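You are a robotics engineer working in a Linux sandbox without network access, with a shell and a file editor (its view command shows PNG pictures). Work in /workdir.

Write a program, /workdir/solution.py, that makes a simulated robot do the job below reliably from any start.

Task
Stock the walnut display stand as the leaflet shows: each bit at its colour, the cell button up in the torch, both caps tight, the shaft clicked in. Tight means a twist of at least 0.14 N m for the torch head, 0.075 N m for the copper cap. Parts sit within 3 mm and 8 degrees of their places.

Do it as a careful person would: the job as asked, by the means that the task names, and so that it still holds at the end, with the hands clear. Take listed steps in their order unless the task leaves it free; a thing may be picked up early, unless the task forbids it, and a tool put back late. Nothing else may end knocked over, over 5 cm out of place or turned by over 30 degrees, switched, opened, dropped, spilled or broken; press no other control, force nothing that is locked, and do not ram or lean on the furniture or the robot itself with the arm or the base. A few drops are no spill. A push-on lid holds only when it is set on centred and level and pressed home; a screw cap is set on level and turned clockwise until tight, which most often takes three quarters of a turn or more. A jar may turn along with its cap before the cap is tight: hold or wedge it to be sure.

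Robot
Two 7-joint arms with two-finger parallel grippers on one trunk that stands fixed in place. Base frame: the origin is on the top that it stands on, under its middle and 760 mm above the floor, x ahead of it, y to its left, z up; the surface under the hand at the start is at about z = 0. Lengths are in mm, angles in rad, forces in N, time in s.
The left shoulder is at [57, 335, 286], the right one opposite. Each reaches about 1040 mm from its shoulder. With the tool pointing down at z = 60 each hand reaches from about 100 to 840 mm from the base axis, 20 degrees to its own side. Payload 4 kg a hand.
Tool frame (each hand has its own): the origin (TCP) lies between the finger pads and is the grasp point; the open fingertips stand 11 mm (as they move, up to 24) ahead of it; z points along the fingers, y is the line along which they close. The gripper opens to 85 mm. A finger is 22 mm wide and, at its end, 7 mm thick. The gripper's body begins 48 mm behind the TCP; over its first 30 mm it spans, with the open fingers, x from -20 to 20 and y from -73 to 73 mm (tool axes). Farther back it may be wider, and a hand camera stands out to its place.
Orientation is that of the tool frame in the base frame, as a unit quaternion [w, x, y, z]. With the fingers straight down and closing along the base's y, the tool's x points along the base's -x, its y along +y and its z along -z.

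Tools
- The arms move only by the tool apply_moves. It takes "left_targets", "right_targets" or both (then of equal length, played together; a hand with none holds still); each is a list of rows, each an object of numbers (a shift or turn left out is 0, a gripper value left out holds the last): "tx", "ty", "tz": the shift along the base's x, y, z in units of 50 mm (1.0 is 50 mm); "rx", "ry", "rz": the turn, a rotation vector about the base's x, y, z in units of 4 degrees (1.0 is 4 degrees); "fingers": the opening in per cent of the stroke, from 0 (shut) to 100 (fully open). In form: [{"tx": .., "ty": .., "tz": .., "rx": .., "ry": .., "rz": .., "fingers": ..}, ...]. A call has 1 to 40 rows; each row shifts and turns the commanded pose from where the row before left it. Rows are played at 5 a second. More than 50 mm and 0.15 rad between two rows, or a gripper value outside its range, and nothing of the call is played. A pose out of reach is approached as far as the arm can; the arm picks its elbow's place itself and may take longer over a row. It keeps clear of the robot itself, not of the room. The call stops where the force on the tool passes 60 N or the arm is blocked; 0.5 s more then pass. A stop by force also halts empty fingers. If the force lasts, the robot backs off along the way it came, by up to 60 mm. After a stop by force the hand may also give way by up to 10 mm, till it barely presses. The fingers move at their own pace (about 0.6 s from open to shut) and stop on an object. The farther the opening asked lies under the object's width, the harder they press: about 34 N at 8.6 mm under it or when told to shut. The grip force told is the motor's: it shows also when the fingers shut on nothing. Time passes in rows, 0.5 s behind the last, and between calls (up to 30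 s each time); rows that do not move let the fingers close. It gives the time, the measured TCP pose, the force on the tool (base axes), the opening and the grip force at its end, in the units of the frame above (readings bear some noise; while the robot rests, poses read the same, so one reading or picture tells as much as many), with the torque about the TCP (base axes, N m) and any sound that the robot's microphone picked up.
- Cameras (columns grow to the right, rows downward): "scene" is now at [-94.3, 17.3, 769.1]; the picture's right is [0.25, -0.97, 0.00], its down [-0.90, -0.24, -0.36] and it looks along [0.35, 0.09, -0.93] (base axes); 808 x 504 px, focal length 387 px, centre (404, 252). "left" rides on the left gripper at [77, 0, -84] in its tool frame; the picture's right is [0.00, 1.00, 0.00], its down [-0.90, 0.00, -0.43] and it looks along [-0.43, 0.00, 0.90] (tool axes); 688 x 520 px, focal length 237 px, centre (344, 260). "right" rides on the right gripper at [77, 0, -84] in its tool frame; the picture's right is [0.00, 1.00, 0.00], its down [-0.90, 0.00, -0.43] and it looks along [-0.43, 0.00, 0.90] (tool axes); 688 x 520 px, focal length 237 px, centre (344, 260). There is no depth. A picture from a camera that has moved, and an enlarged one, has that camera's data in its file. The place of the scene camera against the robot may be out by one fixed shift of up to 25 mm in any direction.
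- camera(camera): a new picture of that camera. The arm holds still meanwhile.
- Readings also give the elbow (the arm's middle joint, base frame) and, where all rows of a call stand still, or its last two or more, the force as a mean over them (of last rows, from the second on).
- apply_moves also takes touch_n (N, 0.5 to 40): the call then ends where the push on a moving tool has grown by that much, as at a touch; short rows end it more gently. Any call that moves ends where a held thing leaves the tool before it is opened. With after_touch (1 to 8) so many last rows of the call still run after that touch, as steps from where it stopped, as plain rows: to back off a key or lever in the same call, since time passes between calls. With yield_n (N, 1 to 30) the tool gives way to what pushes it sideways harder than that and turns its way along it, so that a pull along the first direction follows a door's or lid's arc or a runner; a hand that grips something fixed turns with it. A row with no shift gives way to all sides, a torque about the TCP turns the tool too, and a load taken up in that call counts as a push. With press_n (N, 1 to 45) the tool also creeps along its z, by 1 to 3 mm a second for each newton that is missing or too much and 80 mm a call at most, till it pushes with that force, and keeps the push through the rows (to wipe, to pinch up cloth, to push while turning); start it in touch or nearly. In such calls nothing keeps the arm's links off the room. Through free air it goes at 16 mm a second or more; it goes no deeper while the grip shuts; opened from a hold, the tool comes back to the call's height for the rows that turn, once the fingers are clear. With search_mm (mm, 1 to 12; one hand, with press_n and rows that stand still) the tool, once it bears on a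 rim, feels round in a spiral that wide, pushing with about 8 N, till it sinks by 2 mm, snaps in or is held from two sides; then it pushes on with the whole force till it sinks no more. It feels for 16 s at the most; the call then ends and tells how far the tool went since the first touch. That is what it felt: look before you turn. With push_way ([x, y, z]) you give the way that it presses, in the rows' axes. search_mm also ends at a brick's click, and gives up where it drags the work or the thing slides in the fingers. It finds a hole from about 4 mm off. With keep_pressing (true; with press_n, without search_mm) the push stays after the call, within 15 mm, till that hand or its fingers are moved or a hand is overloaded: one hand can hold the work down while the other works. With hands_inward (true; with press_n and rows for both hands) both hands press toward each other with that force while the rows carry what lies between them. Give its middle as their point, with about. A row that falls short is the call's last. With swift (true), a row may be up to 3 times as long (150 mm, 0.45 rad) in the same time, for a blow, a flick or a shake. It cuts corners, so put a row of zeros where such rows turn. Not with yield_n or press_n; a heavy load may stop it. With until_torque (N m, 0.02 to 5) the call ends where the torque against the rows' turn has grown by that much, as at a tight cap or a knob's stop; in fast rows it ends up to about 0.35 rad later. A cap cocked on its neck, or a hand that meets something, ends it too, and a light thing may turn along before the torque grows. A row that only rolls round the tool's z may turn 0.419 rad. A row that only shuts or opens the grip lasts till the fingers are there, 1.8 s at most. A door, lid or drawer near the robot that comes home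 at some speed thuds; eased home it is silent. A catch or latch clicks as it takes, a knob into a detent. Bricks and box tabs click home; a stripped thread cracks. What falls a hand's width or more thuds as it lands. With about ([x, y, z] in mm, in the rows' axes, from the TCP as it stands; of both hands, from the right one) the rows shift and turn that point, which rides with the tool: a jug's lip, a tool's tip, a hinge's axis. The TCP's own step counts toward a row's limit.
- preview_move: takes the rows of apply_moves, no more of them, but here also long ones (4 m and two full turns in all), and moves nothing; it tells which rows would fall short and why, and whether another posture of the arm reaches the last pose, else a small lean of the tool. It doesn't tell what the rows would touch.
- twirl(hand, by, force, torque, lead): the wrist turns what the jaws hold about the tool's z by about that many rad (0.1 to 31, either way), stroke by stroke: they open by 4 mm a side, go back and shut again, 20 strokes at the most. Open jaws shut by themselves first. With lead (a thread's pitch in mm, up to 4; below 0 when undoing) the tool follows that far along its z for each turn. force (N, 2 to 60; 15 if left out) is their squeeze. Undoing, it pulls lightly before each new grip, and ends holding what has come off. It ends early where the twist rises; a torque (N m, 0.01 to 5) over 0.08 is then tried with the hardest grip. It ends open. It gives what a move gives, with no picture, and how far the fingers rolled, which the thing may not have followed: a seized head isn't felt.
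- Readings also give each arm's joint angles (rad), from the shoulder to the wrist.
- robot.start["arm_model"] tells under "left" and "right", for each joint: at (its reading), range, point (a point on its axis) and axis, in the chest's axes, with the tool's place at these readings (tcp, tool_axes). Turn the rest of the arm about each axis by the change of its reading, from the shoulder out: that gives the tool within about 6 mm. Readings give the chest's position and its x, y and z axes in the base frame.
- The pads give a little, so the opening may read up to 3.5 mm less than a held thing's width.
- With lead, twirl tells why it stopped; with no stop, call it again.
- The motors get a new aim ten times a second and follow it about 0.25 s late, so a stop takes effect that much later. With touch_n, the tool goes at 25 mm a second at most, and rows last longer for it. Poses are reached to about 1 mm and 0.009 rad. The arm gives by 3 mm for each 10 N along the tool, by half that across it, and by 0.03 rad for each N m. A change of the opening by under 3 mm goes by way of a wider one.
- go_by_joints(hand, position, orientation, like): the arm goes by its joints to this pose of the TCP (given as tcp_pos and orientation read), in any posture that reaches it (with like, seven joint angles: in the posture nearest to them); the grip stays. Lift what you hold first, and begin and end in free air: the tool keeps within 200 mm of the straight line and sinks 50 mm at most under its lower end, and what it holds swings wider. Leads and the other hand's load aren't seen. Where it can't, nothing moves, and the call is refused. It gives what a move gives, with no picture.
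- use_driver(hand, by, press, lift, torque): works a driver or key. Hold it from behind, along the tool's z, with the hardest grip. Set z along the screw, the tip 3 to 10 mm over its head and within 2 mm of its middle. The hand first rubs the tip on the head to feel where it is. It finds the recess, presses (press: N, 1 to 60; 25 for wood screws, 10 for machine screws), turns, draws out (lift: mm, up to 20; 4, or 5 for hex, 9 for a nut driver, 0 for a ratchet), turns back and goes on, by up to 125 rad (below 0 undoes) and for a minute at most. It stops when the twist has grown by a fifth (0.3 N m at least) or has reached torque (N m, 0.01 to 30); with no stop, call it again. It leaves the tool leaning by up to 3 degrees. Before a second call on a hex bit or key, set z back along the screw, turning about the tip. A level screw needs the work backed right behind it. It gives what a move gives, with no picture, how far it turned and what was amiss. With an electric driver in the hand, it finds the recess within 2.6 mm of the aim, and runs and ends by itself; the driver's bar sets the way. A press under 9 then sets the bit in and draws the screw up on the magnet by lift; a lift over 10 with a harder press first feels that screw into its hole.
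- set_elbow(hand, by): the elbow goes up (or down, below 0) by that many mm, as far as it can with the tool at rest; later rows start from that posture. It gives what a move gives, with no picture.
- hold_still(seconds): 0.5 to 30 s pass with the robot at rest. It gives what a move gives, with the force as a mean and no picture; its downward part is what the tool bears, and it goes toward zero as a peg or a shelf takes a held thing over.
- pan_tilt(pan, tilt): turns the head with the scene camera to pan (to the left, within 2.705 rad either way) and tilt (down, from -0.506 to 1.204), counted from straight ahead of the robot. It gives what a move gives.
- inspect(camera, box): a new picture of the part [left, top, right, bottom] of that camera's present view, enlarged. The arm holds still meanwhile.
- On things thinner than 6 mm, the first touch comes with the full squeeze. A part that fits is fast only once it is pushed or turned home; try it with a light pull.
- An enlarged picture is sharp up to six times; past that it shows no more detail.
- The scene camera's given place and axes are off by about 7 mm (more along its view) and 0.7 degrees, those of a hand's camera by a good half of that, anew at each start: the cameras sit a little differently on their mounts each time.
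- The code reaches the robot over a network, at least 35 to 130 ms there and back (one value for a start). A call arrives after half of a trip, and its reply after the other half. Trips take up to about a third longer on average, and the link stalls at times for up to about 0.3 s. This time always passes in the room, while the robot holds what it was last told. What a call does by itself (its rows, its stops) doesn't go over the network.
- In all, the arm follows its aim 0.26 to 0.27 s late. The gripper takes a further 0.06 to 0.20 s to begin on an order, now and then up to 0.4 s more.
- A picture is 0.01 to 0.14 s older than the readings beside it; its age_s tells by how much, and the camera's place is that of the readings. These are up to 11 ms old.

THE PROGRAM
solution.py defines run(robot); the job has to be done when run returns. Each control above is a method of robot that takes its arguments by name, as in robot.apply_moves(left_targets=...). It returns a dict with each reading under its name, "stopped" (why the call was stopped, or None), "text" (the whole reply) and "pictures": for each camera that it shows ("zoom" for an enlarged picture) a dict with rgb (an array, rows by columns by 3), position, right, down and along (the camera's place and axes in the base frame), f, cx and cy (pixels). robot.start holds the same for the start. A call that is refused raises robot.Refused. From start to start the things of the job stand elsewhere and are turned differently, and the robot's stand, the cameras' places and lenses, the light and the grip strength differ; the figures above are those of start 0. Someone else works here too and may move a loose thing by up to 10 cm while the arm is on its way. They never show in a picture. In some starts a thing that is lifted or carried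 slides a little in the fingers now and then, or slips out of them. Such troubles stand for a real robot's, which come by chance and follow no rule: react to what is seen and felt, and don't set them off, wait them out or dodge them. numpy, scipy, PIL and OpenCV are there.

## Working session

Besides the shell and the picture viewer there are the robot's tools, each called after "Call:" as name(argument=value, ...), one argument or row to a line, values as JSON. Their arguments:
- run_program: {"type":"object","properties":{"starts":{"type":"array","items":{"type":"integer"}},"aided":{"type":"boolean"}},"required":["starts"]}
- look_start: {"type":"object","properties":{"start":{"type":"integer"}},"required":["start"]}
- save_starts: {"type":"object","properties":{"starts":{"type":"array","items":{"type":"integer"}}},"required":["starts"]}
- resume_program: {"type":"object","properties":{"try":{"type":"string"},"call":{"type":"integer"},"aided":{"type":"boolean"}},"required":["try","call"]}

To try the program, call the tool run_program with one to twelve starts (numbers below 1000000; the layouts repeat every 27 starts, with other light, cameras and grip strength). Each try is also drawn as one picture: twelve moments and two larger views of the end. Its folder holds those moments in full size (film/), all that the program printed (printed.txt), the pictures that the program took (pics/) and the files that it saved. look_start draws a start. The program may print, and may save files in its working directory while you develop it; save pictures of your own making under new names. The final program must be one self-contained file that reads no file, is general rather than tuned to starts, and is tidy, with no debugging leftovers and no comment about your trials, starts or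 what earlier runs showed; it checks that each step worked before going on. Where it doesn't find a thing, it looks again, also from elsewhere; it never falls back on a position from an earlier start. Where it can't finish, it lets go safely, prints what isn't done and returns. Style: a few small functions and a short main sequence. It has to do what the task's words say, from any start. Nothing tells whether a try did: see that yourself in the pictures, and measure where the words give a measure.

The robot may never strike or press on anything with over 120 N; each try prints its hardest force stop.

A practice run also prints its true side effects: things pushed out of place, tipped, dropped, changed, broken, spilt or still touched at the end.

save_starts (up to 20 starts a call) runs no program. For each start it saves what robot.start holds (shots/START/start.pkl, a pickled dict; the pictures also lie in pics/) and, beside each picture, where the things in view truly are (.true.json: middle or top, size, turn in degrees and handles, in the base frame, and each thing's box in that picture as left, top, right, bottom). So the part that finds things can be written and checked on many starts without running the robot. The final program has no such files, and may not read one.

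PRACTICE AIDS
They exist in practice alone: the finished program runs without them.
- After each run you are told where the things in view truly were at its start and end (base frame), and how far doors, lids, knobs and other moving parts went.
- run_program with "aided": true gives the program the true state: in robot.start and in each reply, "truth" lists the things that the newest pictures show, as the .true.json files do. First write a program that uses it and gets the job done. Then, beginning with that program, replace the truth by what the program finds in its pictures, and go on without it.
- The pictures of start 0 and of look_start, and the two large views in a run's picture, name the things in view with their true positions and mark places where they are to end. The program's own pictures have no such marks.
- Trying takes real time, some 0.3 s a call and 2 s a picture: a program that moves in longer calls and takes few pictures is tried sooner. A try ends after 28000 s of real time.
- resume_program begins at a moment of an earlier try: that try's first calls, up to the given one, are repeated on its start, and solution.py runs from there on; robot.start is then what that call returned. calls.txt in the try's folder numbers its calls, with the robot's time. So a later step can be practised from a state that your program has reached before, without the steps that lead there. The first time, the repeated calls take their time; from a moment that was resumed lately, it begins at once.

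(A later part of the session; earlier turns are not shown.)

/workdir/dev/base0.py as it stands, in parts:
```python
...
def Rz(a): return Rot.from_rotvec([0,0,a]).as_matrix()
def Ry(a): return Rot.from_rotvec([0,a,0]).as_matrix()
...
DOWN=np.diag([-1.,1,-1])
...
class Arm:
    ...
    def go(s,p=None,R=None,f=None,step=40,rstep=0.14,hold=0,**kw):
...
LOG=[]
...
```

Call:
run_program(
  starts=[0,1,2,3,5,6,16,21,22],
)

```text
start 0: the program ran to its end; ended at 2 s after 3 calls; force stops 0; side effects: none; picture: runs/009_start0/film.png
truly, at the start (base frame, mm): walnut display stand middle [248.0, 17.0, 16.0], turned -93.0 degrees; torch barrel middle [329.0, -155.0, 41.0], turned -90.0 degrees; driver handle middle [313.0, 297.0, 44.0], turned -80.0 degrees; copper capsule middle [247.0, -290.0, 26.0], turned 109.0 degrees; pocket pen middle [315.0, -227.0, 65.0], turned -90.0 degrees; mini pry bar middle [335.0, -255.0, 55.0], turned -90.0 degrees; purple cell middle [477.0, -236.0, 33.0], turned 121.0 degrees; bit rail middle [198.0, 244.0, 27.0], turned -80.0 degrees; long red bit middle [238.0, 251.0, 30.0], turned -80.0 degrees; long orange bit middle [283.0, 217.0, 30.0], turned -80.0 degrees; long yellow bit middle [268.0, 299.0, 30.0], turned -80.0 degrees; long green bit middle [231.0, 293.0, 30.0], turned -80.0 degrees; long blue bit middle [275.0, 258.0, 30.0], turned -80.0 degrees; long white bit middle [245.0, 210.0, 30.0], turned -80.0 degrees; brass compass middle [217.0, -171.0, 28.0], turned -90.0 degrees; brass token middle [215.0, -242.0, 23.0], turned -90.0 degrees
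truly, at the end (base frame, mm): walnut display stand middle [248.0, 17.0, 16.0], turned -93.0 degrees; torch barrel middle [329.0, -155.0, 41.0], turned -90.0 degrees; driver handle middle [313.0, 297.0, 44.0], turned -80.0 degrees; copper capsule middle [247.0, -290.0, 26.0], turned 109.0 degrees; pocket pen middle [315.0, -227.0, 65.0], turned -90.0 degrees; mini pry bar middle [335.0, -255.0, 55.0], turned -90.0 degrees; purple cell middle [477.0, -236.0, 33.0], turned 121.0 degrees; bit rail middle [198.0, 244.0, 27.0], turned -80.0 degrees; long red bit middle [238.0, 251.0, 30.0], turned -80.0 degrees; long orange bit middle [283.0, 217.0, 30.0], turned -80.0 degrees; long yellow bit middle [268.0, 299.0, 30.0], turned -80.0 degrees; long green bit middle [231.0, 293.0, 30.0], turned -80.0 degrees; long blue bit middle [275.0, 258.0, 30.0], turned -80.0 degrees; long white bit middle [245.0, 210.0, 30.0], turned -80.0 degrees; brass compass middle [217.0, -171.0, 28.0], turned -90.0 degrees; brass token middle [215.0, -242.0, 23.0], turned -90.0 degrees
[394.1 237.  338.7] [ 428.3 -167.6  306.9] [0.0, 0.0, 1.0, 0.0] [0.0, 0.0, 1.0, 0.0] [-0.52, 0.171, -0.925, 1.642, 0.138, 1.398, 2.719] [-0.162, 0.328, -0.787, 1.569, 0.236, 1.344, 2.491]

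start 1: the program ran to its end; ended at 2 s after 3 calls; force stops 0; side effects: none; picture: runs/009_start1/film.png
truly, at the start (base frame, mm): walnut display stand middle [259.0, -15.0, 16.0], turned -87.0 degrees; torch barrel middle [513.0, -258.0, 36.0], turned 36.0 degrees; driver handle middle [470.0, 262.0, 39.0], turned -86.0 degrees; copper capsule middle [241.0, -339.0, 26.0], turned -19.0 degrees; pocket pen middle [315.0, -277.0, 65.0], turned -90.0 degrees; mini pry bar middle [335.0, -305.0, 55.0], turned -90.0 degrees; purple cell middle [331.0, -245.0, 38.0], turned -90.0 degrees; bit rail middle [192.0, 235.0, 27.0], turned -89.0 degrees; long red bit middle [233.0, 236.0, 30.0], turned -89.0 degrees; long orange bit middle [272.0, 194.0, 30.0], turned -89.0 degrees; long yellow bit middle [270.0, 278.0, 30.0], turned -89.0 degrees; long green bit middle [232.0, 278.0, 30.0], turned -89.0 degrees; long blue bit middle [271.0, 236.0, 30.0], turned -89.0 degrees; long white bit middle [234.0, 194.0, 30.0], turned -89.0 degrees; brass compass middle [217.0, -221.0, 28.0], turned -90.0 degrees; brass token middle [215.0, -292.0, 23.0], turned -90.0 degrees
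truly, at the end (base frame, mm): walnut display stand middle [259.0, -15.0, 16.0], turned -87.0 degrees; torch barrel middle [513.0, -258.0, 36.0], turned 36.0 degrees; driver handle middle [470.0, 262.0, 39.0], turned -86.0 degrees; copper capsule middle [241.0, -339.0, 26.0], turned -19.0 degrees; pocket pen middle [315.0, -277.0, 65.0], turned -90.0 degrees; mini pry bar middle [335.0, -305.0, 55.0], turned -90.0 degrees; purple cell middle [331.0, -245.0, 38.0], turned -90.0 degrees; bit rail middle [192.0, 235.0, 27.0], turned -89.0 degrees; long red bit middle [233.0, 236.0, 30.0], turned -89.0 degrees; long orange bit middle [272.0, 194.0, 30.0], turned -89.0 degrees; long yellow bit middle [270.0, 278.0, 30.0], turned -89.0 degrees; long green bit middle [232.0, 278.0, 30.0], turned -89.0 degrees; long blue bit middle [271.0, 236.0, 30.0], turned -89.0 degrees; long white bit middle [234.0, 194.0, 30.0], turned -89.0 degrees; brass compass middle [217.0, -221.0, 28.0], turned -90.0 degrees; brass token middle [215.0, -292.0, 23.0], turned -90.0 degrees
[414.  199.9 349.7] [ 429.9 -163.2  350.9] [0.0, 0.0, 1.0, 0.0] [0.0, 0.0, 1.0, 0.0] [-0.552, 0.417, -1.332, 1.522, 0.405, 1.518, 2.361] [-0.122, 0.304, -0.752, 1.442, 0.208, 1.477, 2.515]

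start 2: the program ran to its end; ended at 2 s after 3 calls; force stops 0; side effects: none; picture: runs/009_start2/film.png
truly, at the start (base frame, mm): walnut display stand middle [211.0, 44.0, 16.0], turned -51.0 degrees; torch barrel middle [329.0, -155.0, 41.0], turned -90.0 degrees; driver handle middle [397.0, 307.0, 39.0], turned 92.0 degrees; copper capsule middle [467.0, -270.0, 26.0], turned 179.0 degrees; pocket pen middle [315.0, -227.0, 65.0], turned -90.0 degrees; mini pry bar middle [335.0, -255.0, 55.0], turned -90.0 degrees; purple cell middle [471.0, -192.0, 33.0], turned -8.0 degrees; bit rail middle [210.0, 275.0, 27.0], turned -90.0 degrees; long red bit middle [251.0, 275.0, 30.0], turned -90.0 degrees; long orange bit middle [289.0, 233.0, 30.0], turned -90.0 degrees; long yellow bit middle [289.0, 317.0, 30.0], turned -90.0 degrees; long green bit middle [251.0, 317.0, 30.0], turned -90.0 degrees; long blue bit middle [289.0, 275.0, 30.0], turned -90.0 degrees; long white bit middle [251.0, 233.0, 30.0], turned -90.0 degrees; brass compass middle [217.0, -171.0, 28.0], turned -90.0 degrees; brass token middle [215.0, -242.0, 23.0], turned -90.0 degrees
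truly, at the end (base frame, mm): walnut display stand middle [211.0, 44.0, 16.0], turned -51.0 degrees; torch barrel middle [329.0, -155.0, 41.0], turned -90.0 degrees; driver handle middle [397.0, 307.0, 39.0], turned 92.0 degrees; copper capsule middle [467.0, -270.0, 26.0], turned 179.0 degrees; pocket pen middle [315.0, -227.0, 65.0], turned -90.0 degrees; mini pry bar middle [335.0, -255.0, 55.0], turned -90.0 degrees; purple cell middle [471.0, -192.0, 33.0], turned -8.0 degrees; bit rail middle [210.0, 275.0, 27.0], turned -90.0 degrees; long red bit middle [251.0, 275.0, 30.0], turned -90.0 degrees; long orange bit middle [289.0, 233.0, 30.0], turned -90.0 degrees; long yellow bit middle [289.0, 317.0, 30.0], turned -90.0 degrees; long green bit middle [251.0, 317.0, 30.0], turned -90.0 degrees; long blue bit middle [289.0, 275.0, 30.0], turned -90.0 degrees; long white bit middle [251.0, 233.0, 30.0], turned -90.0 degrees; brass compass middle [217.0, -171.0, 28.0], turned -90.0 degrees; brass token middle [215.0, -242.0, 23.0], turned -90.0 degrees
[436.8 323.8 302.6] [ 441.8 -128.   318.7] [0.001, 0.0, 1.0, 0.0] [0.001, 0.0, 1.0, 0.001] [-0.913, 0.572, -1.489, 1.648, 0.574, 1.461, 2.51] [0.033, 0.367, -0.656, 1.449, 0.223, 1.4, 2.447]

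start 3: the program crashed; ended at 0 s after 1 calls; force stops 0; side effects: none; picture: runs/009_start3/film.png
truly, at the start (base frame, mm): walnut display stand middle [186.0, -81.0, 16.0], turned -95.0 degrees; torch barrel middle [307.0, -58.0, 36.0], turned -167.0 degrees; driver handle middle [372.0, 197.0, 11.0], turned 51.0 degrees; copper capsule middle [185.0, -390.0, 26.0], turned -118.0 degrees; pocket pen middle [315.0, -327.0, 65.0], turned -90.0 degrees; mini pry bar middle [335.0, -355.0, 55.0], turned -90.0 degrees; purple cell middle [408.0, -303.0, 33.0], turned -98.0 degrees; bit rail middle [197.0, 145.0, 27.0], turned -82.0 degrees; long red bit middle [237.0, 150.0, 30.0], turned -82.0 degrees; long orange bit middle [280.0, 114.0, 30.0], turned -82.0 degrees; long yellow bit middle [269.0, 197.0, 30.0], turned -82.0 degrees; long green bit middle [232.0, 192.0, 30.0], turned -82.0 degrees; long blue bit middle [275.0, 155.0, 30.0], turned -82.0 degrees; long white bit middle [243.0, 109.0, 30.0], turned -82.0 degrees; brass compass middle [217.0, -271.0, 28.0], turned -90.0 degrees; brass token middle [215.0, -342.0, 23.0], turned -90.0 degrees
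truly, at the end (base frame, mm): walnut display stand middle [186.0, -81.0, 16.0], turned -95.0 degrees; torch barrel middle [307.0, -58.0, 36.0], turned -167.0 degrees; driver handle middle [372.0, 197.0, 11.0], turned 51.0 degrees; copper capsule middle [185.0, -390.0, 26.0], turned -118.0 degrees; pocket pen middle [315.0, -327.0, 65.0], turned -90.0 degrees; mini pry bar middle [335.0, -355.0, 55.0], turned -90.0 degrees; purple cell middle [408.0, -303.0, 33.0], turned -98.0 degrees; bit rail middle [197.0, 145.0, 27.0], turned -82.0 degrees; long red bit middle [237.0, 150.0, 30.0], turned -82.0 degrees; long orange bit middle [280.0, 114.0, 30.0], turned -82.0 degrees; long yellow bit middle [269.0, 197.0, 30.0], turned -82.0 degrees; long green bit middle [232.0, 192.0, 30.0], turned -82.0 degrees; long blue bit middle [275.0, 155.0, 30.0], turned -82.0 degrees; long white bit middle [243.0, 109.0, 30.0], turned -82.0 degrees; brass compass middle [217.0, -271.0, 28.0], turned -90.0 degrees; brass token middle [215.0, -342.0, 23.0], turned -90.0 degrees
[542.2  39.  313.3] [ 533.9 -476.9  259.5] [0.0, 0.0, 1.0, 0.0] [0.0, 0.0, 1.0, 0.0] [0.389, 0.658, -0.347, 0.937, 0.209, 1.574, 2.475] [0.199, 0.571, 0.857, 1.401, -0.431, 1.36, -2.475]
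Traceback (most recent call last):
  File "solution.py", line 94, in run
    L.r=R.r=robot.apply_moves(**rows)
            ~~~~~~~~~~~~~~~~~^^^^^^^^
Refused: row 1 steps farther than a row can; nothing moved

start 5: the program ran to its end; ended at 2 s after 3 calls; force stops 0; side effects: none; picture: runs/009_start5/film.png
truly, at the start (base frame, mm): walnut display stand middle [195.0, -11.0, 16.0], turned 118.0 degrees; torch barrel middle [338.0, 121.0, 36.0], turned -64.0 degrees; driver handle middle [375.0, 262.0, 39.0], turned -124.0 degrees; copper capsule middle [449.0, -319.0, 26.0], turned -72.0 degrees; pocket pen middle [314.0, -276.0, 65.0], turned -89.0 degrees; mini pry bar middle [335.0, -304.0, 55.0], turned -89.0 degrees; purple cell middle [389.0, -252.0, 33.0], turned 162.0 degrees; bit rail middle [203.0, 226.0, 27.0], turned -87.0 degrees; long red bit middle [244.0, 228.0, 30.0], turned -87.0 degrees; long orange bit middle [284.0, 188.0, 30.0], turned -87.0 degrees; long yellow bit middle [280.0, 272.0, 30.0], turned -87.0 degrees; long green bit middle [242.0, 270.0, 30.0], turned -87.0 degrees; long blue bit middle [282.0, 230.0, 30.0], turned -87.0 degrees; long white bit middle [246.0, 186.0, 30.0], turned -87.0 degrees; brass compass middle [215.0, -222.0, 28.0], turned -89.0 degrees; brass token middle [214.0, -292.0, 23.0], turned -89.0 degrees
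truly, at the end (base frame, mm): walnut display stand middle [195.0, -11.0, 16.0], turned 118.0 degrees; torch barrel middle [338.0, 121.0, 36.0], turned -64.0 degrees; driver handle middle [375.0, 262.0, 39.0], turned -124.0 degrees; copper capsule middle [449.0, -319.0, 26.0], turned -72.0 degrees; pocket pen middle [314.0, -276.0, 65.0], turned -89.0 degrees; mini pry bar middle [335.0, -304.0, 55.0], turned -89.0 degrees; purple cell middle [389.0, -252.0, 33.0], turned 162.0 degrees; bit rail middle [203.0, 226.0, 27.0], turned -87.0 degrees; long red bit middle [244.0, 228.0, 30.0], turned -87.0 degrees; long orange bit middle [284.0, 188.0, 30.0], turned -87.0 degrees; long yellow bit middle [280.0, 272.0, 30.0], turned -87.0 degrees; long green bit middle [242.0, 270.0, 30.0], turned -87.0 degrees; long blue bit middle [282.0, 230.0, 30.0], turned -87.0 degrees; long white bit middle [246.0, 186.0, 30.0], turned -87.0 degrees; brass compass middle [215.0, -222.0, 28.0], turned -89.0 degrees; brass token middle [214.0, -292.0, 23.0], turned -89.0 degrees
[493.3 228.6 250.2] [ 430.  -162.8  298. ] [0.001, 0.0, 1.0, 0.0] [0.0, 0.0, 1.0, 0.0] [-0.302, 0.496, -0.812, 1.562, 0.374, 1.243, 2.571] [-0.143, 0.342, -0.777, 1.58, 0.244, 1.321, 2.475]

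start 6: the program crashed; ended at 0 s after 1 calls; force stops 0; side effects: none; picture: runs/009_start6/film.png
truly, at the start (base frame, mm): walnut display stand middle [260.0, 78.0, 16.0], turned -99.0 degrees; torch barrel middle [400.0, -178.0, 36.0], turned -88.0 degrees; driver handle middle [498.0, 349.0, 39.0], turned -54.0 degrees; copper capsule middle [156.0, -191.0, 9.0], turned -114.0 degrees; pocket pen middle [315.0, -177.0, 65.0], turned -90.0 degrees; mini pry bar middle [335.0, -205.0, 55.0], turned -89.0 degrees; purple cell middle [433.0, -137.0, 33.0], turned 6.0 degrees; bit rail middle [188.0, 307.0, 27.0], turned -89.0 degrees; long red bit middle [229.0, 307.0, 30.0], turned -89.0 degrees; long orange bit middle [268.0, 266.0, 30.0], turned -89.0 degrees; long yellow bit middle [266.0, 350.0, 30.0], turned -89.0 degrees; long green bit middle [228.0, 349.0, 30.0], turned -89.0 degrees; long blue bit middle [267.0, 308.0, 30.0], turned -89.0 degrees; long white bit middle [230.0, 265.0, 30.0], turned -89.0 degrees; brass compass middle [217.0, -121.0, 28.0], turned -90.0 degrees; brass token middle [215.0, -191.0, 23.0], turned -90.0 degrees
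truly, at the end (base frame, mm): walnut display stand middle [260.0, 78.0, 16.0], turned -99.0 degrees; torch barrel middle [400.0, -178.0, 36.0], turned -88.0 degrees; driver handle middle [498.0, 349.0, 39.0], turned -54.0 degrees; copper capsule middle [156.0, -191.0, 9.0], turned -114.0 degrees; pocket pen middle [315.0, -177.0, 65.0], turned -90.0 degrees; mini pry bar middle [335.0, -205.0, 55.0], turned -89.0 degrees; purple cell middle [433.0, -137.0, 33.0], turned 6.0 degrees; bit rail middle [188.0, 307.0, 27.0], turned -89.0 degrees; long red bit middle [229.0, 307.0, 30.0], turned -89.0 degrees; long orange bit middle [268.0, 266.0, 30.0], turned -89.0 degrees; long yellow bit middle [266.0, 350.0, 30.0], turned -89.0 degrees; long green bit middle [228.0, 349.0, 30.0], turned -89.0 degrees; long blue bit middle [267.0, 308.0, 30.0], turned -89.0 degrees; long white bit middle [230.0, 265.0, 30.0], turned -89.0 degrees; brass compass middle [217.0, -121.0, 28.0], turned -90.0 degrees; brass token middle [215.0, -191.0, 23.0], turned -90.0 degrees
[547.9 458.3 261.1] [376.2  -6.5 278.9] [0.0, 0.0, 1.0, 0.0] [0.0, 0.0, 1.0, 0.0] [0.272, 0.618, 0.951, 1.368, -0.499, 1.405, -2.471] [0.782, 0.368, -0.017, 1.494, 0.007, 1.279, 2.342]
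Traceback (most recent call last):
  File "solution.py", line 94, in run
    L.r=R.r=robot.apply_moves(**rows)
            ~~~~~~~~~~~~~~~~~^^^^^^^^
Refused: row 1 steps farther than a row can; nothing moved

start 16: the program ran to its end; ended at 2 s after 3 calls; force stops 0; side effects: none; picture: runs/009_start16/film.png
truly, at the start (base frame, mm): walnut display stand middle [231.0, 23.0, 16.0], turned -92.0 degrees; torch barrel middle [279.0, -155.0, 41.0], turned -90.0 degrees; driver handle middle [409.0, 295.0, 39.0], turned -13.0 degrees; copper capsule middle [131.0, -364.0, 26.0], turned -55.0 degrees; pocket pen middle [265.0, -227.0, 65.0], turned -90.0 degrees; mini pry bar middle [285.0, -255.0, 55.0], turned -90.0 degrees; purple cell middle [443.0, -214.0, 33.0], turned 72.0 degrees; bit rail middle [160.0, 261.0, 27.0], turned -90.0 degrees; long red bit middle [201.0, 261.0, 30.0], turned -90.0 degrees; long orange bit middle [239.0, 219.0, 30.0], turned -90.0 degrees; long yellow bit middle [239.0, 303.0, 30.0], turned -90.0 degrees; long green bit middle [201.0, 303.0, 30.0], turned -90.0 degrees; long blue bit middle [239.0, 261.0, 30.0], turned -90.0 degrees; long white bit middle [201.0, 219.0, 30.0], turned -90.0 degrees; brass compass middle [167.0, -171.0, 28.0], turned -90.0 degrees; brass token middle [165.0, -242.0, 23.0], turned -90.0 degrees
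truly, at the end (base frame, mm): walnut display stand middle [231.0, 23.0, 16.0], turned -92.0 degrees; torch barrel middle [279.0, -155.0, 41.0], turned -90.0 degrees; driver handle middle [409.0, 295.0, 39.0], turned -13.0 degrees; copper capsule middle [131.0, -364.0, 26.0], turned -55.0 degrees; pocket pen middle [265.0, -227.0, 65.0], turned -90.0 degrees; mini pry bar middle [285.0, -255.0, 55.0], turned -90.0 degrees; purple cell middle [443.0, -214.0, 33.0], turned 72.0 degrees; bit rail middle [160.0, 261.0, 27.0], turned -90.0 degrees; long red bit middle [201.0, 261.0, 30.0], turned -90.0 degrees; long orange bit middle [239.0, 219.0, 30.0], turned -90.0 degrees; long yellow bit middle [239.0, 303.0, 30.0], turned -90.0 degrees; long green bit middle [201.0, 303.0, 30.0], turned -90.0 degrees; long blue bit middle [239.0, 261.0, 30.0], turned -90.0 degrees; long white bit middle [201.0, 219.0, 30.0], turned -90.0 degrees; brass compass middle [167.0, -171.0, 28.0], turned -90.0 degrees; brass token middle [165.0, -242.0, 23.0], turned -90.0 degrees
[389.3 245.2 324.4] [ 447.1 -107.9  321.6] [0.0, 0.0, 1.0, 0.0] [0.0, 0.0, 1.0, 0.0] [-0.813, 0.562, -1.677, 1.693, 0.56, 1.524, 2.227] [0.211, 0.368, -0.456, 1.396, 0.161, 1.414, 2.477]

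start 21: the program crashed; ended at 0 s after 1 calls; force stops 0; side effects: none; picture: runs/009_start21/film.png
truly, at the start (base frame, mm): walnut display stand middle [183.0, 34.0, 16.0], turned -69.0 degrees; torch barrel middle [279.0, -155.0, 41.0], turned -90.0 degrees; driver handle middle [324.0, 310.0, 39.0], turned -104.0 degrees; copper capsule middle [103.0, -270.0, 9.0], turned 100.0 degrees; pocket pen middle [265.0, -227.0, 65.0], turned -90.0 degrees; mini pry bar middle [285.0, -255.0, 55.0], turned -90.0 degrees; purple cell middle [452.0, -195.0, 33.0], turned 86.0 degrees; bit rail middle [150.0, 283.0, 27.0], turned -91.0 degrees; long red bit middle [191.0, 282.0, 30.0], turned -91.0 degrees; long orange bit middle [229.0, 240.0, 30.0], turned -91.0 degrees; long yellow bit middle [230.0, 324.0, 30.0], turned -91.0 degrees; long green bit middle [192.0, 324.0, 30.0], turned -91.0 degrees; long blue bit middle [229.0, 282.0, 30.0], turned -91.0 degrees; long white bit middle [191.0, 240.0, 30.0], turned -91.0 degrees; brass compass middle [167.0, -171.0, 28.0], turned -90.0 degrees; brass token middle [165.0, -242.0, 23.0], turned -90.0 degrees
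truly, at the end (base frame, mm): walnut display stand middle [183.0, 34.0, 16.0], turned -69.0 degrees; torch barrel middle [279.0, -155.0, 41.0], turned -90.0 degrees; driver handle middle [324.0, 310.0, 39.0], turned -104.0 degrees; copper capsule middle [103.0, -270.0, 9.0], turned 100.0 degrees; pocket pen middle [265.0, -227.0, 65.0], turned -90.0 degrees; mini pry bar middle [285.0, -255.0, 55.0], turned -90.0 degrees; purple cell middle [452.0, -195.0, 33.0], turned 86.0 degrees; bit rail middle [150.0, 283.0, 27.0], turned -91.0 degrees; long red bit middle [191.0, 282.0, 30.0], turned -91.0 degrees; long orange bit middle [229.0, 240.0, 30.0], turned -91.0 degrees; long yellow bit middle [230.0, 324.0, 30.0], turned -91.0 degrees; long green bit middle [192.0, 324.0, 30.0], turned -91.0 degrees; long blue bit middle [229.0, 282.0, 30.0], turned -91.0 degrees; long white bit middle [191.0, 240.0, 30.0], turned -91.0 degrees; brass compass middle [167.0, -171.0, 28.0], turned -90.0 degrees; brass token middle [165.0, -242.0, 23.0], turned -90.0 degrees
[545.9 444.7 252. ] [365.4 -89.5 331.1] [0.0, 0.0, 1.0, 0.0] [0.0, 0.0, 1.0, 0.0] [0.333, 0.635, 1.011, 1.408, -0.536, 1.389, -2.459] [0.382, 0.211, -0.354, 1.557, 0.075, 1.386, 2.4]
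Traceback (most recent call last):
  File "solution.py", line 94, in run
    L.r=R.r=robot.apply_moves(**rows)
            ~~~~~~~~~~~~~~~~~^^^^^^^^
Refused: row 1 steps farther than a row can; nothing moved

start 22: the program crashed; ended at 0 s after 1 calls; force stops 0; side effects: none; picture: runs/009_start22/film.png
truly, at the start (base frame, mm): walnut display stand middle [196.0, -147.0, 16.0], turned 151.0 degrees; torch barrel middle [329.0, -305.0, 41.0], turned -90.0 degrees; driver handle middle [272.0, 9.0, 39.0], turned -35.0 degrees; copper capsule middle [269.0, -401.0, 31.0], turned -90.0 degrees; pocket pen middle [315.0, -377.0, 65.0], turned -90.0 degrees; mini pry bar middle [335.0, -405.0, 55.0], turned -90.0 degrees; purple cell middle [412.0, -368.0, 33.0], turned -8.0 degrees; bit rail middle [207.0, 137.0, 27.0], turned -97.0 degrees; long green bit middle [253.0, 174.0, 30.0], turned -97.0 degrees; brass compass middle [217.0, -321.0, 28.0], turned -90.0 degrees; brass token middle [215.0, -392.0, 23.0], turned -90.0 degrees; torch head middle [273.0, -309.0, 34.0], turned -90.0 degrees; extension shaft middle [325.0, 92.0, 36.0], turned -97.0 degrees; copper cap middle [269.0, -357.0, 28.0], turned -90.0 degrees; tin lid middle [470.0, -700.0, 57.0], turned -90.0 degrees; small cross bit middle [472.0, -578.0, 23.0], turned 0.0 degrees
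truly, at the end (base frame, mm): walnut display stand middle [196.0, -147.0, 16.0], turned 151.0 degrees; torch barrel middle [329.0, -305.0, 41.0], turned -90.0 degrees; driver handle middle [272.0, 9.0, 39.0], turned -35.0 degrees; copper capsule middle [269.0, -401.0, 31.0], turned -90.0 degrees; pocket pen middle [315.0, -377.0, 65.0], turned -90.0 degrees; mini pry bar middle [335.0, -405.0, 55.0], turned -90.0 degrees; purple cell middle [412.0, -368.0, 33.0], turned -8.0 degrees; bit rail middle [207.0, 137.0, 27.0], turned -97.0 degrees; long green bit middle [253.0, 174.0, 30.0], turned -97.0 degrees; brass compass middle [217.0, -321.0, 28.0], turned -90.0 degrees; brass token middle [215.0, -392.0, 23.0], turned -90.0 degrees; torch head middle [273.0, -309.0, 34.0], turned -90.0 degrees; extension shaft middle [325.0, 92.0, 36.0], turned -97.0 degrees; copper cap middle [269.0, -357.0, 28.0], turned -90.0 degrees; tin lid middle [470.0, -700.0, 57.0], turned -90.0 degrees; small cross bit middle [472.0, -578.0, 23.0], turned 0.0 degrees
[541.2 -46.3 325.8] [ 441.7 -609.1  253.7] [0.0, 0.0, 1.0, 0.0] [0.0, 0.0, 1.0, -0.001] [0.588, 0.815, -0.265, 0.583, 0.195, 1.758, 2.407] [-0.447, 0.435, 0.283, 1.485, -0.124, 1.237, -2.396]
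Traceback (most recent call last):
  File "solution.py", line 94, in run
    L.r=R.r=robot.apply_moves(**rows)
            ~~~~~~~~~~~~~~~~~^^^^^^^^
Refused: row 1 steps farther than a row can; nothing moved
```

```bash
cd /workdir; cat runs/009*/printed.txt runs/01*/printed.txt; ls -la --time-style=full-iso runs/009*/log.pkl runs/01*/log.pkl
```

```text
[394.1 237.  338.7] [ 428.3 -167.6  306.9] [0.0, 0.0, 1.0, 0.0] [0.0, 0.0, 1.0, 0.0] [-0.52, 0.171, -0.925, 1.642, 0.138, 1.398, 2.719] [-0.162, 0.328, -0.787, 1.569, 0.236, 1.344, 2.491]
[414.  199.9 349.7] [ 429.9 -163.2  350.9] [0.0, 0.0, 1.0, 0.0] [0.0, 0.0, 1.0, 0.0] [-0.552, 0.417, -1.332, 1.522, 0.405, 1.518, 2.361] [-0.122, 0.304, -0.752, 1.442, 0.208, 1.477, 2.515]
[389.3 245.2 324.4] [ 447.1 -107.9  321.6] [0.0, 0.0, 1.0, 0.0] [0.0, 0.0, 1.0, 0.0] [-0.813, 0.562, -1.677, 1.693, 0.56, 1.524, 2.227] [0.211, 0.368, -0.456, 1.396, 0.161, 1.414, 2.477]
[436.8 323.8 302.6] [ 441.8 -128.   318.7] [0.001, 0.0, 1.0, 0.0] [0.001, 0.0, 1.0, 0.001] [-0.913, 0.572, -1.489, 1.648, 0.574, 1.461, 2.51] [0.033, 0.367, -0.656, 1.449, 0.223, 1.4, 2.447]
[545.9 444.7 252. ] [365.4 -89.5 331.1] [0.0, 0.0, 1.0, 0.0] [0.0, 0.0, 1.0, 0.0] [0.333, 0.635, 1.011, 1.408, -0.536, 1.389, -2.459] [0.382, 0.211, -0.354, 1.557, 0.075, 1.386, 2.4]
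Traceback (most recent call last):
  File "solution.py", line 94, in run
    L.r=R.r=robot.apply_moves(**rows)
            ~~~~~~~~~~~~~~~~~^^^^^^^^
Refused: row 1 steps farther than a row can; nothing moved
[541.2 -46.3 325.8] [ 441.7 -609.1  253.7] [0.0, 0.0, 1.0, 0.0] [0.0, 0.0, 1.0, -0.001] [0.588, 0.815, -0.265, 0.583, 0.195, 1.758, 2.407] [-0.447, 0.435, 0.283, 1.485, -0.124, 1.237, -2.396]
Traceback (most recent call last):
  File "solution.py", line 94, in run
    L.r=R.r=robot.apply_moves(**rows)
            ~~~~~~~~~~~~~~~~~^^^^^^^^
Refused: row 1 steps farther than a row can; nothing moved
[542.2  39.  313.3] [ 533.9 -476.9  259.5] [0.0, 0.0, 1.0, 0.0] [0.0, 0.0, 1.0, 0.0] [0.389, 0.658, -0.347, 0.937, 0.209, 1.574, 2.475] [0.199, 0.571, 0.857, 1.401, -0.431, 1.36, -2.475]
Traceback (most recent call last):
  File "solution.py", line 94, in run
    L.r=R.r=robot.apply_moves(**rows)
            ~~~~~~~~~~~~~~~~~^^^^^^^^
Refused: row 1 steps farther than a row can; nothing moved
[493.3 228.6 250.2] [ 430.  -162.8  298. ] [0.001, 0.0, 1.0, 0.0] [0.0, 0.0, 1.0, 0.0] [-0.302, 0.496, -0.812, 1.562, 0.374, 1.243, 2.571] [-0.143, 0.342, -0.777, 1.58, 0.244, 1.321, 2.475]
[547.9 458.3 261.1] [376.2  -6.5 278.9] [0.0, 0.0, 1.0, 0.0] [0.0, 0.0, 1.0, 0.0] [0.272, 0.618, 0.951, 1.368, -0.499, 1.405, -2.471] [0.782, 0.368, -0.017, 1.494, 0.007, 1.279, 2.342]
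Traceback (most recent call last):
  File "solution.py", line 94, in run
    L.r=R.r=robot.apply_moves(**rows)
            ~~~~~~~~~~~~~~~~~^^^^^^^^
Refused: row 1 steps farther than a row can; nothing moved
-rw-r--r-- 1 agent agent 2147689 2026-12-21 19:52:58.623330443 +0000 runs/009_start0/log.pkl
-rw-r--r-- 1 agent agent 2147689 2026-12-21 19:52:48.459330443 +0000 runs/009_start1/log.pkl
-rw-r--r-- 1 agent agent 2147689 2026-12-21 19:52:55.271330443 +0000 runs/009_start16/log.pkl
-rw-r--r-- 1 agent agent 2147689 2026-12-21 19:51:52.810872889 +0000 runs/009_start2/log.pkl
-rw-r--r-- 1 agent agent 2147689 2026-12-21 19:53:44.618068259 +0000 runs/009_start5/log.pklcat: 'runs/01*/printed.txt': No such file or directory
ls: cannot access 'runs/01*/log.pkl': No such file or directory
```

```bash
cd /workdir
cat >> dev/base0.py <<'E'
def posture(side,pos,rot,swivel=0.35):
    s=1 if side=='left' else -1
    S=np.array([57,335*s,286.]); Wr=pos-309.5*rot[:,2]; d=Wr-S; n=np.linalg.norm(d); e=d/n
    a=(420.8**2-314.3**2+n*n)/(2*n); h=np.sqrt(max(420.8**2-a*a,1))
    up=np.array([0,0,1.])-e[2]*e; up/=np.linalg.norm(up)
    E=S+a*e+h*(np.cos(swivel)*up+s*np.sin(swivel)*np.cross(up,e))
    F=np.eye(3); q=[]
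    for link in (E-S,Wr-E,rot[:,2]):
        v=F.T@link; t=np.arctan2(v[1],v[0]); b=np.arctan2(np.hypot(v[0],v[1]),v[2]); q+=[t,b]; F=F@Rz(t)@Ry(b)
    x=F.T@rot[:,0]; q.append(np.arctan2(-x[1],-x[0]))
    return np.array(q)*[-s,1,s,1,s,1,s],E
E
cd dev; python3 -c "
from base0 import *
np.set_printoptions(suppress=True,precision=2,linewidth=150)
for s in (0,1,3,22):
  st=pickle.load(open(f'../shots/{s}/start.pkl','rb'))
  for side in ('left','right'):
    p=np.array(st[side+'_tcp_pos']); E=np.array(st[side+'_elbow'])
    sw=min(np.arange(-1,1,.01),key=lambda w:np.linalg.norm(posture(side,p,DOWN,w)[1]-E))
    q,e=posture(side,p,DOWN,sw); print(side,round(sw,2),q,np.array(st[side+'_joint angles']),e-E)
"; cd ..; cat dev/base0.py > solution.py; cat >> solution.py <<'E'
def run(robot):
    L=Arm(robot,'left'); R=Arm(robot,'right'); out=open('out.txt','w')
    for a in (L,R): a.go([*a.p[:2],390])
    for a,y in sorted(((L,190),(R,-190)),key=lambda t:np.sign(t[1])*t[0].p[1]):
        p=np.array([340,y,390.]); q,_=posture(a.side,p,DOWN)
        a.r=robot.go_by_joints(hand=a.side,position=list(p),orientation=[0,0,1,0],like=list(q))
        print(a.r['clock'],q.round(2),a.r[a.side+'_joint angles'],a.p,file=out)
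    for a in (L,R):
        d=dict(robot.inspect(camera=a.side,box=[145,0,543,301])['pictures']['zoom']); d.update(side=a.side,tcp=a.p,quat=a.r[a.side+'_orientation'],opening=85); LOG.append(d)
    pickle.dump(LOG,open('log.pkl','wb'))
    r=robot.preview_move(right_targets=[dict(tx=-5,ty=3.8,tz=-6)]); print({k:v for k,v in r.items()},file=out)
    r=robot.preview_move(right_targets=[dict(tx=-1,ty=0,tz=-3),dict(tz=-1)]); print({k:v for k,v in r.items()},file=out)
E
```

```text
left 0.19 [-0.55  0.16 -0.97  1.65  0.13  1.4   2.7 ] [-0.52  0.17 -0.93  1.64  0.14  1.4   2.72] [ 2.13 -1.34 -0.36]
right 0.3 [-0.17  0.32 -0.81  1.57  0.24  1.35  2.47] [-0.16  0.33 -0.79  1.57  0.24  1.34  2.49] [ 0.26  1.3  -0.08]
left 0.57 [-0.58  0.4  -1.38  1.54  0.4   1.53  2.34] [-0.55  0.42 -1.33  1.52  0.41  1.52  2.36] [0.93 0.74 1.01]
right 0.28 [-0.13  0.3  -0.77  1.45  0.21  1.48  2.5 ] [-0.12  0.3  -0.75  1.44  0.21  1.48  2.52] [ 0.23 -0.49 -1.72]
left 0.25 [ 0.4   0.66 -0.35  0.92  0.21  1.59  2.47] [ 0.39  0.66 -0.35  0.94  0.21  1.57  2.48] [-1.16 -0.13 -1.71]
right -0.49 [ 0.18  0.59  0.82  1.37 -0.43  1.36 -2.5 ] [ 0.2   0.57  0.86  1.4  -0.43  1.36 -2.48] [-0.6   0.79 -1.62]
left 0.26 [ 0.59  0.83 -0.31  0.55  0.23  1.78  2.39] [ 0.59  0.81 -0.27  0.58  0.2   1.76  2.41] [-0.92 -2.19 -8.14]
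right -0.13 [-0.44  0.44  0.26  1.48 -0.12  1.24 -2.42] [-0.45  0.43  0.28  1.49 -0.12  1.24 -2.4 ] [ 0.85  0.3  -1.47]
```

Call:
run_program(
  starts=[3,6,21,22,24,8],
)

```text
start 3: the program ran to its end; ended at 22 s after 8 calls; force stops 0; side effects: none; picture: runs/010_start3/film.png
truly, at the start (base frame, mm): walnut display stand middle [186.0, -81.0, 16.0], turned -95.0 degrees; torch barrel middle [307.0, -58.0, 36.0], turned -167.0 degrees; driver handle middle [372.0, 197.0, 11.0], turned 51.0 degrees; copper capsule middle [185.0, -390.0, 26.0], turned -118.0 degrees; pocket pen middle [315.0, -327.0, 65.0], turned -90.0 degrees; mini pry bar middle [335.0, -355.0, 55.0], turned -90.0 degrees; purple cell middle [408.0, -303.0, 33.0], turned -98.0 degrees; bit rail middle [197.0, 145.0, 27.0], turned -82.0 degrees; long red bit middle [237.0, 150.0, 30.0], turned -82.0 degrees; long orange bit middle [280.0, 114.0, 30.0], turned -82.0 degrees; long yellow bit middle [269.0, 197.0, 30.0], turned -82.0 degrees; long green bit middle [232.0, 192.0, 30.0], turned -82.0 degrees; long blue bit middle [275.0, 155.0, 30.0], turned -82.0 degrees; long white bit middle [243.0, 109.0, 30.0], turned -82.0 degrees; brass compass middle [217.0, -271.0, 28.0], turned -90.0 degrees; brass token middle [215.0, -342.0, 23.0], turned -90.0 degrees
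truly, at the end (base frame, mm): walnut display stand middle [186.0, -81.0, 16.0], turned -95.0 degrees; torch barrel middle [307.0, -58.0, 36.0], turned -167.0 degrees; driver handle middle [372.0, 197.0, 11.0], turned 51.0 degrees; copper capsule middle [185.0, -390.0, 26.0], turned -118.0 degrees; pocket pen middle [315.0, -327.0, 65.0], turned -90.0 degrees; mini pry bar middle [335.0, -355.0, 55.0], turned -90.0 degrees; purple cell middle [408.0, -303.0, 33.0], turned -98.0 degrees; bit rail middle [197.0, 145.0, 27.0], turned -82.0 degrees; long red bit middle [237.0, 150.0, 30.0], turned -82.0 degrees; long orange bit middle [280.0, 114.0, 30.0], turned -82.0 degrees; long yellow bit middle [269.0, 197.0, 30.0], turned -82.0 degrees; long green bit middle [232.0, 192.0, 30.0], turned -82.0 degrees; long blue bit middle [275.0, 155.0, 30.0], turned -82.0 degrees; long white bit middle [243.0, 109.0, 30.0], turned -82.0 degrees; brass compass middle [217.0, -271.0, 28.0], turned -90.0 degrees; brass token middle [215.0, -342.0, 23.0], turned -90.0 degrees

start 6: the program ran to its end; ended at 23 s after 8 calls; force stops 0; side effects: none; picture: runs/010_start6/film.png
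truly, at the start (base frame, mm): walnut display stand middle [260.0, 78.0, 16.0], turned -99.0 degrees; torch barrel middle [400.0, -178.0, 36.0], turned -88.0 degrees; driver handle middle [498.0, 349.0, 39.0], turned -54.0 degrees; copper capsule middle [156.0, -191.0, 9.0], turned -114.0 degrees; pocket pen middle [315.0, -177.0, 65.0], turned -90.0 degrees; mini pry bar middle [335.0, -205.0, 55.0], turned -89.0 degrees; purple cell middle [433.0, -137.0, 33.0], turned 6.0 degrees; bit rail middle [188.0, 307.0, 27.0], turned -89.0 degrees; long red bit middle [229.0, 307.0, 30.0], turned -89.0 degrees; long orange bit middle [268.0, 266.0, 30.0], turned -89.0 degrees; long yellow bit middle [266.0, 350.0, 30.0], turned -89.0 degrees; long green bit middle [228.0, 349.0, 30.0], turned -89.0 degrees; long blue bit middle [267.0, 308.0, 30.0], turned -89.0 degrees; long white bit middle [230.0, 265.0, 30.0], turned -89.0 degrees; brass compass middle [217.0, -121.0, 28.0], turned -90.0 degrees; brass token middle [215.0, -191.0, 23.0], turned -90.0 degrees
truly, at the end (base frame, mm): walnut display stand middle [260.0, 78.0, 16.0], turned -99.0 degrees; torch barrel middle [400.0, -178.0, 36.0], turned -88.0 degrees; driver handle middle [498.0, 349.0, 39.0], turned -54.0 degrees; copper capsule middle [156.0, -191.0, 9.0], turned -114.0 degrees; pocket pen middle [315.0, -177.0, 65.0], turned -90.0 degrees; mini pry bar middle [335.0, -205.0, 55.0], turned -89.0 degrees; purple cell middle [433.0, -137.0, 33.0], turned 6.0 degrees; bit rail middle [188.0, 307.0, 27.0], turned -89.0 degrees; long red bit middle [229.0, 307.0, 30.0], turned -89.0 degrees; long orange bit middle [268.0, 266.0, 30.0], turned -89.0 degrees; long yellow bit middle [266.0, 350.0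, 30.0], turned -89.0 degrees; long green bit middle [228.0, 349.0, 30.0], turned -89.0 degrees; long blue bit middle [267.0, 308.0, 30.0], turned -89.0 degrees; long white bit middle [230.0, 265.0, 30.0], turned -89.0 degrees; brass compass middle [217.0, -121.0, 28.0], turned -90.0 degrees; brass token middle [215.0, -191.0, 23.0], turned -90.0 degrees

start 21: the program ran to its end; ended at 22 s after 8 calls; force stops 0; side effects: none; picture: runs/010_start21/film.png
truly, at the start (base frame, mm): walnut display stand middle [183.0, 34.0, 16.0], turned -69.0 degrees; torch barrel middle [279.0, -155.0, 41.0], turned -90.0 degrees; driver handle middle [324.0, 310.0, 39.0], turned -104.0 degrees; copper capsule middle [103.0, -270.0, 9.0], turned 100.0 degrees; pocket pen middle [265.0, -227.0, 65.0], turned -90.0 degrees; mini pry bar middle [285.0, -255.0, 55.0], turned -90.0 degrees; purple cell middle [452.0, -195.0, 33.0], turned 86.0 degrees; bit rail middle [150.0, 283.0, 27.0], turned -91.0 degrees; long red bit middle [191.0, 282.0, 30.0], turned -91.0 degrees; long orange bit middle [229.0, 240.0, 30.0], turned -91.0 degrees; long yellow bit middle [230.0, 324.0, 30.0], turned -91.0 degrees; long green bit middle [192.0, 324.0, 30.0], turned -91.0 degrees; long blue bit middle [229.0, 282.0, 30.0], turned -91.0 degrees; long white bit middle [191.0, 240.0, 30.0], turned -91.0 degrees; brass compass middle [167.0, -171.0, 28.0], turned -90.0 degrees; brass token middle [165.0, -242.0, 23.0], turned -90.0 degrees
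truly, at the end (base frame, mm): walnut display stand middle [183.0, 34.0, 16.0], turned -69.0 degrees; torch barrel middle [279.0, -155.0, 41.0], turned -90.0 degrees; driver handle middle [324.0, 310.0, 39.0], turned -104.0 degrees; copper capsule middle [103.0, -270.0, 9.0], turned 100.0 degrees; pocket pen middle [265.0, -227.0, 65.0], turned -90.0 degrees; mini pry bar middle [285.0, -255.0, 55.0], turned -90.0 degrees; purple cell middle [452.0, -195.0, 33.0], turned 86.0 degrees; bit rail middle [150.0, 283.0, 27.0], turned -91.0 degrees; long red bit middle [191.0, 282.0, 30.0], turned -91.0 degrees; long orange bit middle [229.0, 240.0, 30.0], turned -91.0 degrees; long yellow bit middle [230.0, 324.0, 30.0], turned -91.0 degrees; long green bit middle [192.0, 324.0, 30.0], turned -91.0 degrees; long blue bit middle [229.0, 282.0, 30.0], turned -91.0 degrees; long white bit middle [191.0, 240.0, 30.0], turned -91.0 degrees; brass compass middle [167.0, -171.0, 28.0], turned -90.0 degrees; brass token middle [165.0, -242.0, 23.0], turned -90.0 degrees

start 22: the program ran to its end; ended at 23 s after 8 calls; force stops 0; side effects: none; picture: runs/010_start22/film.png
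truly, at the start (base frame, mm): walnut display stand middle [196.0, -147.0, 16.0], turned 151.0 degrees; torch barrel middle [329.0, -305.0, 41.0], turned -90.0 degrees; driver handle middle [272.0, 9.0, 39.0], turned -35.0 degrees; copper capsule middle [269.0, -401.0, 31.0], turned -90.0 degrees; pocket pen middle [315.0, -377.0, 65.0], turned -90.0 degrees; mini pry bar middle [335.0, -405.0, 55.0], turned -90.0 degrees; purple cell middle [412.0, -368.0, 33.0], turned -8.0 degrees; bit rail middle [207.0, 137.0, 27.0], turned -97.0 degrees; long green bit middle [253.0, 174.0, 30.0], turned -97.0 degrees; brass compass middle [217.0, -321.0, 28.0], turned -90.0 degrees; brass token middle [215.0, -392.0, 23.0], turned -90.0 degrees; torch head middle [273.0, -309.0, 34.0], turned -90.0 degrees; extension shaft middle [325.0, 92.0, 36.0], turned -97.0 degrees; copper cap middle [269.0, -357.0, 28.0], turned -90.0 degrees; tin lid middle [470.0, -700.0, 57.0], turned -90.0 degrees; small cross bit middle [472.0, -578.0, 23.0], turned 0.0 degrees
truly, at the end (base frame, mm): walnut display stand middle [196.0, -147.0, 16.0], turned 151.0 degrees; torch barrel middle [329.0, -305.0, 41.0], turned -90.0 degrees; driver handle middle [272.0, 9.0, 39.0], turned -35.0 degrees; copper capsule middle [269.0, -401.0, 31.0], turned -90.0 degrees; pocket pen middle [315.0, -377.0, 65.0], turned -90.0 degrees; mini pry bar middle [335.0, -405.0, 55.0], turned -90.0 degrees; purple cell middle [412.0, -368.0, 33.0], turned -8.0 degrees; bit rail middle [207.0, 137.0, 27.0], turned -97.0 degrees; long red bit middle [248.0, 132.0, 30.0], turned -97.0 degrees; long orange bit middle [280.0, 85.0, 30.0], turned -97.0 degrees; long yellow bit middle [291.0, 169.0, 30.0], turned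 -97.0 degrees; long green bit middle [253.0, 174.0, 30.0], turned -97.0 degrees; long blue bit middle [286.0, 127.0, 30.0], turned -97.0 degrees; long white bit middle [243.0, 90.0, 30.0], turned -97.0 degrees; brass compass middle [217.0, -321.0, 28.0], turned -90.0 degrees; brass token middle [215.0, -392.0, 23.0], turned -90.0 degrees

start 24: the program ran to its end; ended at 23 s after 8 calls; force stops 0; side effects: none; picture: runs/010_start24/film.png
truly, at the start (base frame, mm): walnut display stand middle [158.0, 90.0, 16.0], turned 73.0 degrees; torch barrel middle [284.0, 15.0, 36.0], turned -66.0 degrees; driver handle middle [440.0, 373.0, 39.0], turned -177.0 degrees; copper capsule middle [219.0, -201.0, 31.0], turned -90.0 degrees; pocket pen middle [265.0, -177.0, 65.0], turned -90.0 degrees; mini pry bar middle [285.0, -205.0, 55.0], turned -90.0 degrees; purple cell middle [359.0, -157.0, 33.0], turned 81.0 degrees; bit rail middle [160.0, 325.0, 27.0], turned -90.0 degrees; long red bit middle [201.0, 325.0, 30.0], turned -90.0 degrees; long orange bit middle [239.0, 283.0, 30.0], turned -90.0 degrees; long yellow bit middle [239.0, 367.0, 30.0], turned -90.0 degrees; long green bit middle [201.0, 367.0, 30.0], turned -90.0 degrees; long blue bit middle [239.0, 325.0, 30.0], turned -90.0 degrees; long white bit middle [201.0, 283.0, 30.0], turned -90.0 degrees; brass compass middle [167.0, -121.0, 28.0], turned -90.0 degrees; brass token middle [165.0, -192.0, 23.0], turned -90.0 degrees
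truly, at the end (base frame, mm): walnut display stand middle [158.0, 90.0, 16.0], turned 73.0 degrees; torch barrel middle [284.0, 15.0, 36.0], turned -66.0 degrees; driver handle middle [440.0, 373.0, 39.0], turned -177.0 degrees; copper capsule middle [219.0, -201.0, 31.0], turned -90.0 degrees; pocket pen middle [265.0, -177.0, 65.0], turned -90.0 degrees; mini pry bar middle [285.0, -205.0, 55.0], turned -90.0 degrees; purple cell middle [359.0, -157.0, 33.0], turned 81.0 degrees; bit rail middle [160.0, 325.0, 27.0], turned -90.0 degrees; long red bit middle [201.0, 325.0, 30.0], turned -90.0 degrees; long orange bit middle [239.0, 283.0, 30.0], turned -90.0 degrees; long yellow bit middle [239.0, 367.0, 30.0], turned -90.0 degrees; long green bit middle [201.0, 367.0, 30.0], turned -90.0 degrees; long blue bit middle [239.0, 325.0, 30.0], turned -90.0 degrees; long white bit middle [201.0, 283.0, 30.0], turned -90.0 degrees; brass compass middle [167.0, -121.0, 28.0], turned -90.0 degrees; brass token middle [165.0, -192.0, 23.0], turned -90.0 degrees

start 8: the program ran to its end; ended at 8 s after 8 calls; force stops 0; side effects: none; picture: runs/010_start8/film.png
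truly, at the start (base frame, mm): walnut display stand middle [250.0, 46.0, 16.0], turned -95.0 degrees; torch barrel middle [329.0, -155.0, 41.0], turned -90.0 degrees; driver handle middle [352.0, 72.0, 39.0], turned 0.0 degrees; copper capsule middle [253.0, -290.0, 26.0], turned 71.0 degrees; pocket pen middle [315.0, -227.0, 65.0], turned -90.0 degrees; mini pry bar middle [335.0, -255.0, 55.0], turned -90.0 degrees; purple cell middle [371.0, -195.0, 33.0], turned 134.0 degrees; bit rail middle [195.0, 273.0, 27.0], turned -88.0 degrees; long red bit middle [236.0, 275.0, 30.0], turned -88.0 degrees; long orange bit middle [275.0, 234.0, 30.0], turned -88.0 degrees; long yellow bit middle [272.0, 318.0, 30.0], turned -88.0 degrees; long green bit middle [234.0, 317.0, 30.0], turned -88.0 degrees; long blue bit middle [274.0, 276.0, 30.0], turned -88.0 degrees; long white bit middle [237.0, 233.0, 30.0], turned -88.0 degrees; brass compass middle [217.0, -171.0, 28.0], turned -90.0 degrees; torch head middle [273.0, -159.0, 34.0], turned -90.0 degrees
truly, at the end (base frame, mm): walnut display stand middle [250.0, 46.0, 16.0], turned -95.0 degrees; torch barrel middle [329.0, -155.0, 41.0], turned -90.0 degrees; driver handle middle [352.0, 72.0, 39.0], turned 0.0 degrees; copper capsule middle [253.0, -290.0, 26.0], turned 71.0 degrees; pocket pen middle [315.0, -227.0, 65.0], turned -90.0 degrees; mini pry bar middle [335.0, -255.0, 55.0], turned -90.0 degrees; purple cell middle [371.0, -195.0, 33.0], turned 134.0 degrees; bit rail middle [195.0, 273.0, 27.0], turned -88.0 degrees; long red bit middle [236.0, 275.0, 30.0], turned -88.0 degrees; long orange bit middle [275.0, 234.0, 30.0], turned -88.0 degrees; long yellow bit middle [272.0, 318.0, 30.0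], turned -88.0 degrees; long green bit middle [234.0, 317.0, 30.0], turned -88.0 degrees; long blue bit middle [274.0, 276.0, 30.0], turned -88.0 degrees; long white bit middle [237.0, 233.0, 30.0], turned -88.0 degrees; brass compass middle [217.0, -171.0, 28.0], turned -90.0 degrees; brass token middle [215.0, -242.0, 23.0], turned -90.0 degrees
```

```bash
cd /workdir; cat runs/010_start3/out.txt; head -2 -q runs/010_start{6,21,22}/out.txt; ls -la --time-style=full-iso runs/010*/log.pkl | cut -c30-
```

```text
6.4 [-0.92  0.21 -1.67  1.59  0.21  1.58  2.39] [-0.843, 0.244, -1.595, 1.569, 0.244, 1.578, 2.386] [340.5 189.9 390. ]
21.3 [-0.92  0.21 -1.67  1.59  0.21  1.58  2.39] [-0.829, 0.251, -1.59, 1.566, 0.25, 1.585, 2.381] [ 340.2 -189.9  390.4]
{'stopped': None, 'text': "right hand would fall short: row 1 (row 1: the arm would meet the robot's body; short by 4.0 mm and 0.0 rad; no clear posture reaches the last pose from here; it does with the tool turned by [-0.262, 0.0, 0.0] rad about the base axes)", 'right hand would fall short': "row 1 (row 1: the arm would meet the robot's body; short by 4.0 mm and 0.0 rad; no clear posture reaches the last pose from here; it does with the tool turned by [-0.262, 0.0, 0.0] rad about the base axes)", 'pictures': {}}
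{'stopped': None, 'text': 'every row is in reach', 'every row is in reach': '', 'pictures': {}}
7.6 [-0.92  0.21 -1.67  1.59  0.21  1.58  2.39] [-0.843, 0.25, -1.604, 1.571, 0.25, 1.578, 2.381] [ 340.  -189.4  390. ]
22.5 [-0.92  0.21 -1.67  1.59  0.21  1.58  2.39] [-0.838, 0.255, -1.6, 1.569, 0.251, 1.581, 2.377] [340.3 190.2 389.6]
6.5 [-0.92  0.21 -1.67  1.59  0.21  1.58  2.39] [-0.831, 0.25, -1.588, 1.566, 0.246, 1.583, 2.388] [ 339.8 -189.7  390.2]
21.5 [-0.92  0.21 -1.67  1.59  0.21  1.58  2.39] [-0.836, 0.255, -1.6, 1.567, 0.253, 1.583, 2.379] [340.1 189.9 390. ]
7.9 [-0.92  0.21 -1.67  1.59  0.21  1.58  2.39] [-0.831, 0.251, -1.592, 1.569, 0.25, 1.581, 2.381] [339.9 189.7 389.6]
22.5 [-0.92  0.21 -1.67  1.59  0.21  1.58  2.39] [-0.838, 0.257, -1.609, 1.571, 0.257, 1.581, 2.374] [ 339.7 -189.9  389.4]
689 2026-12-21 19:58:18.838610727 +0000 runs/010_start21/log.pkl
689 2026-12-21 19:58:16.571408587 +0000 runs/010_start22/log.pkl
689 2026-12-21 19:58:16.884072230 +0000 runs/010_start24/log.pkl
689 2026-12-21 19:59:00.763799133 +0000 runs/010_start3/log.pkl
689 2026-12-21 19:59:04.428869089 +0000 runs/010_start6/log.pkl
689 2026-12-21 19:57:59.011330443 +0000 runs/010_start8/log.pkl
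```

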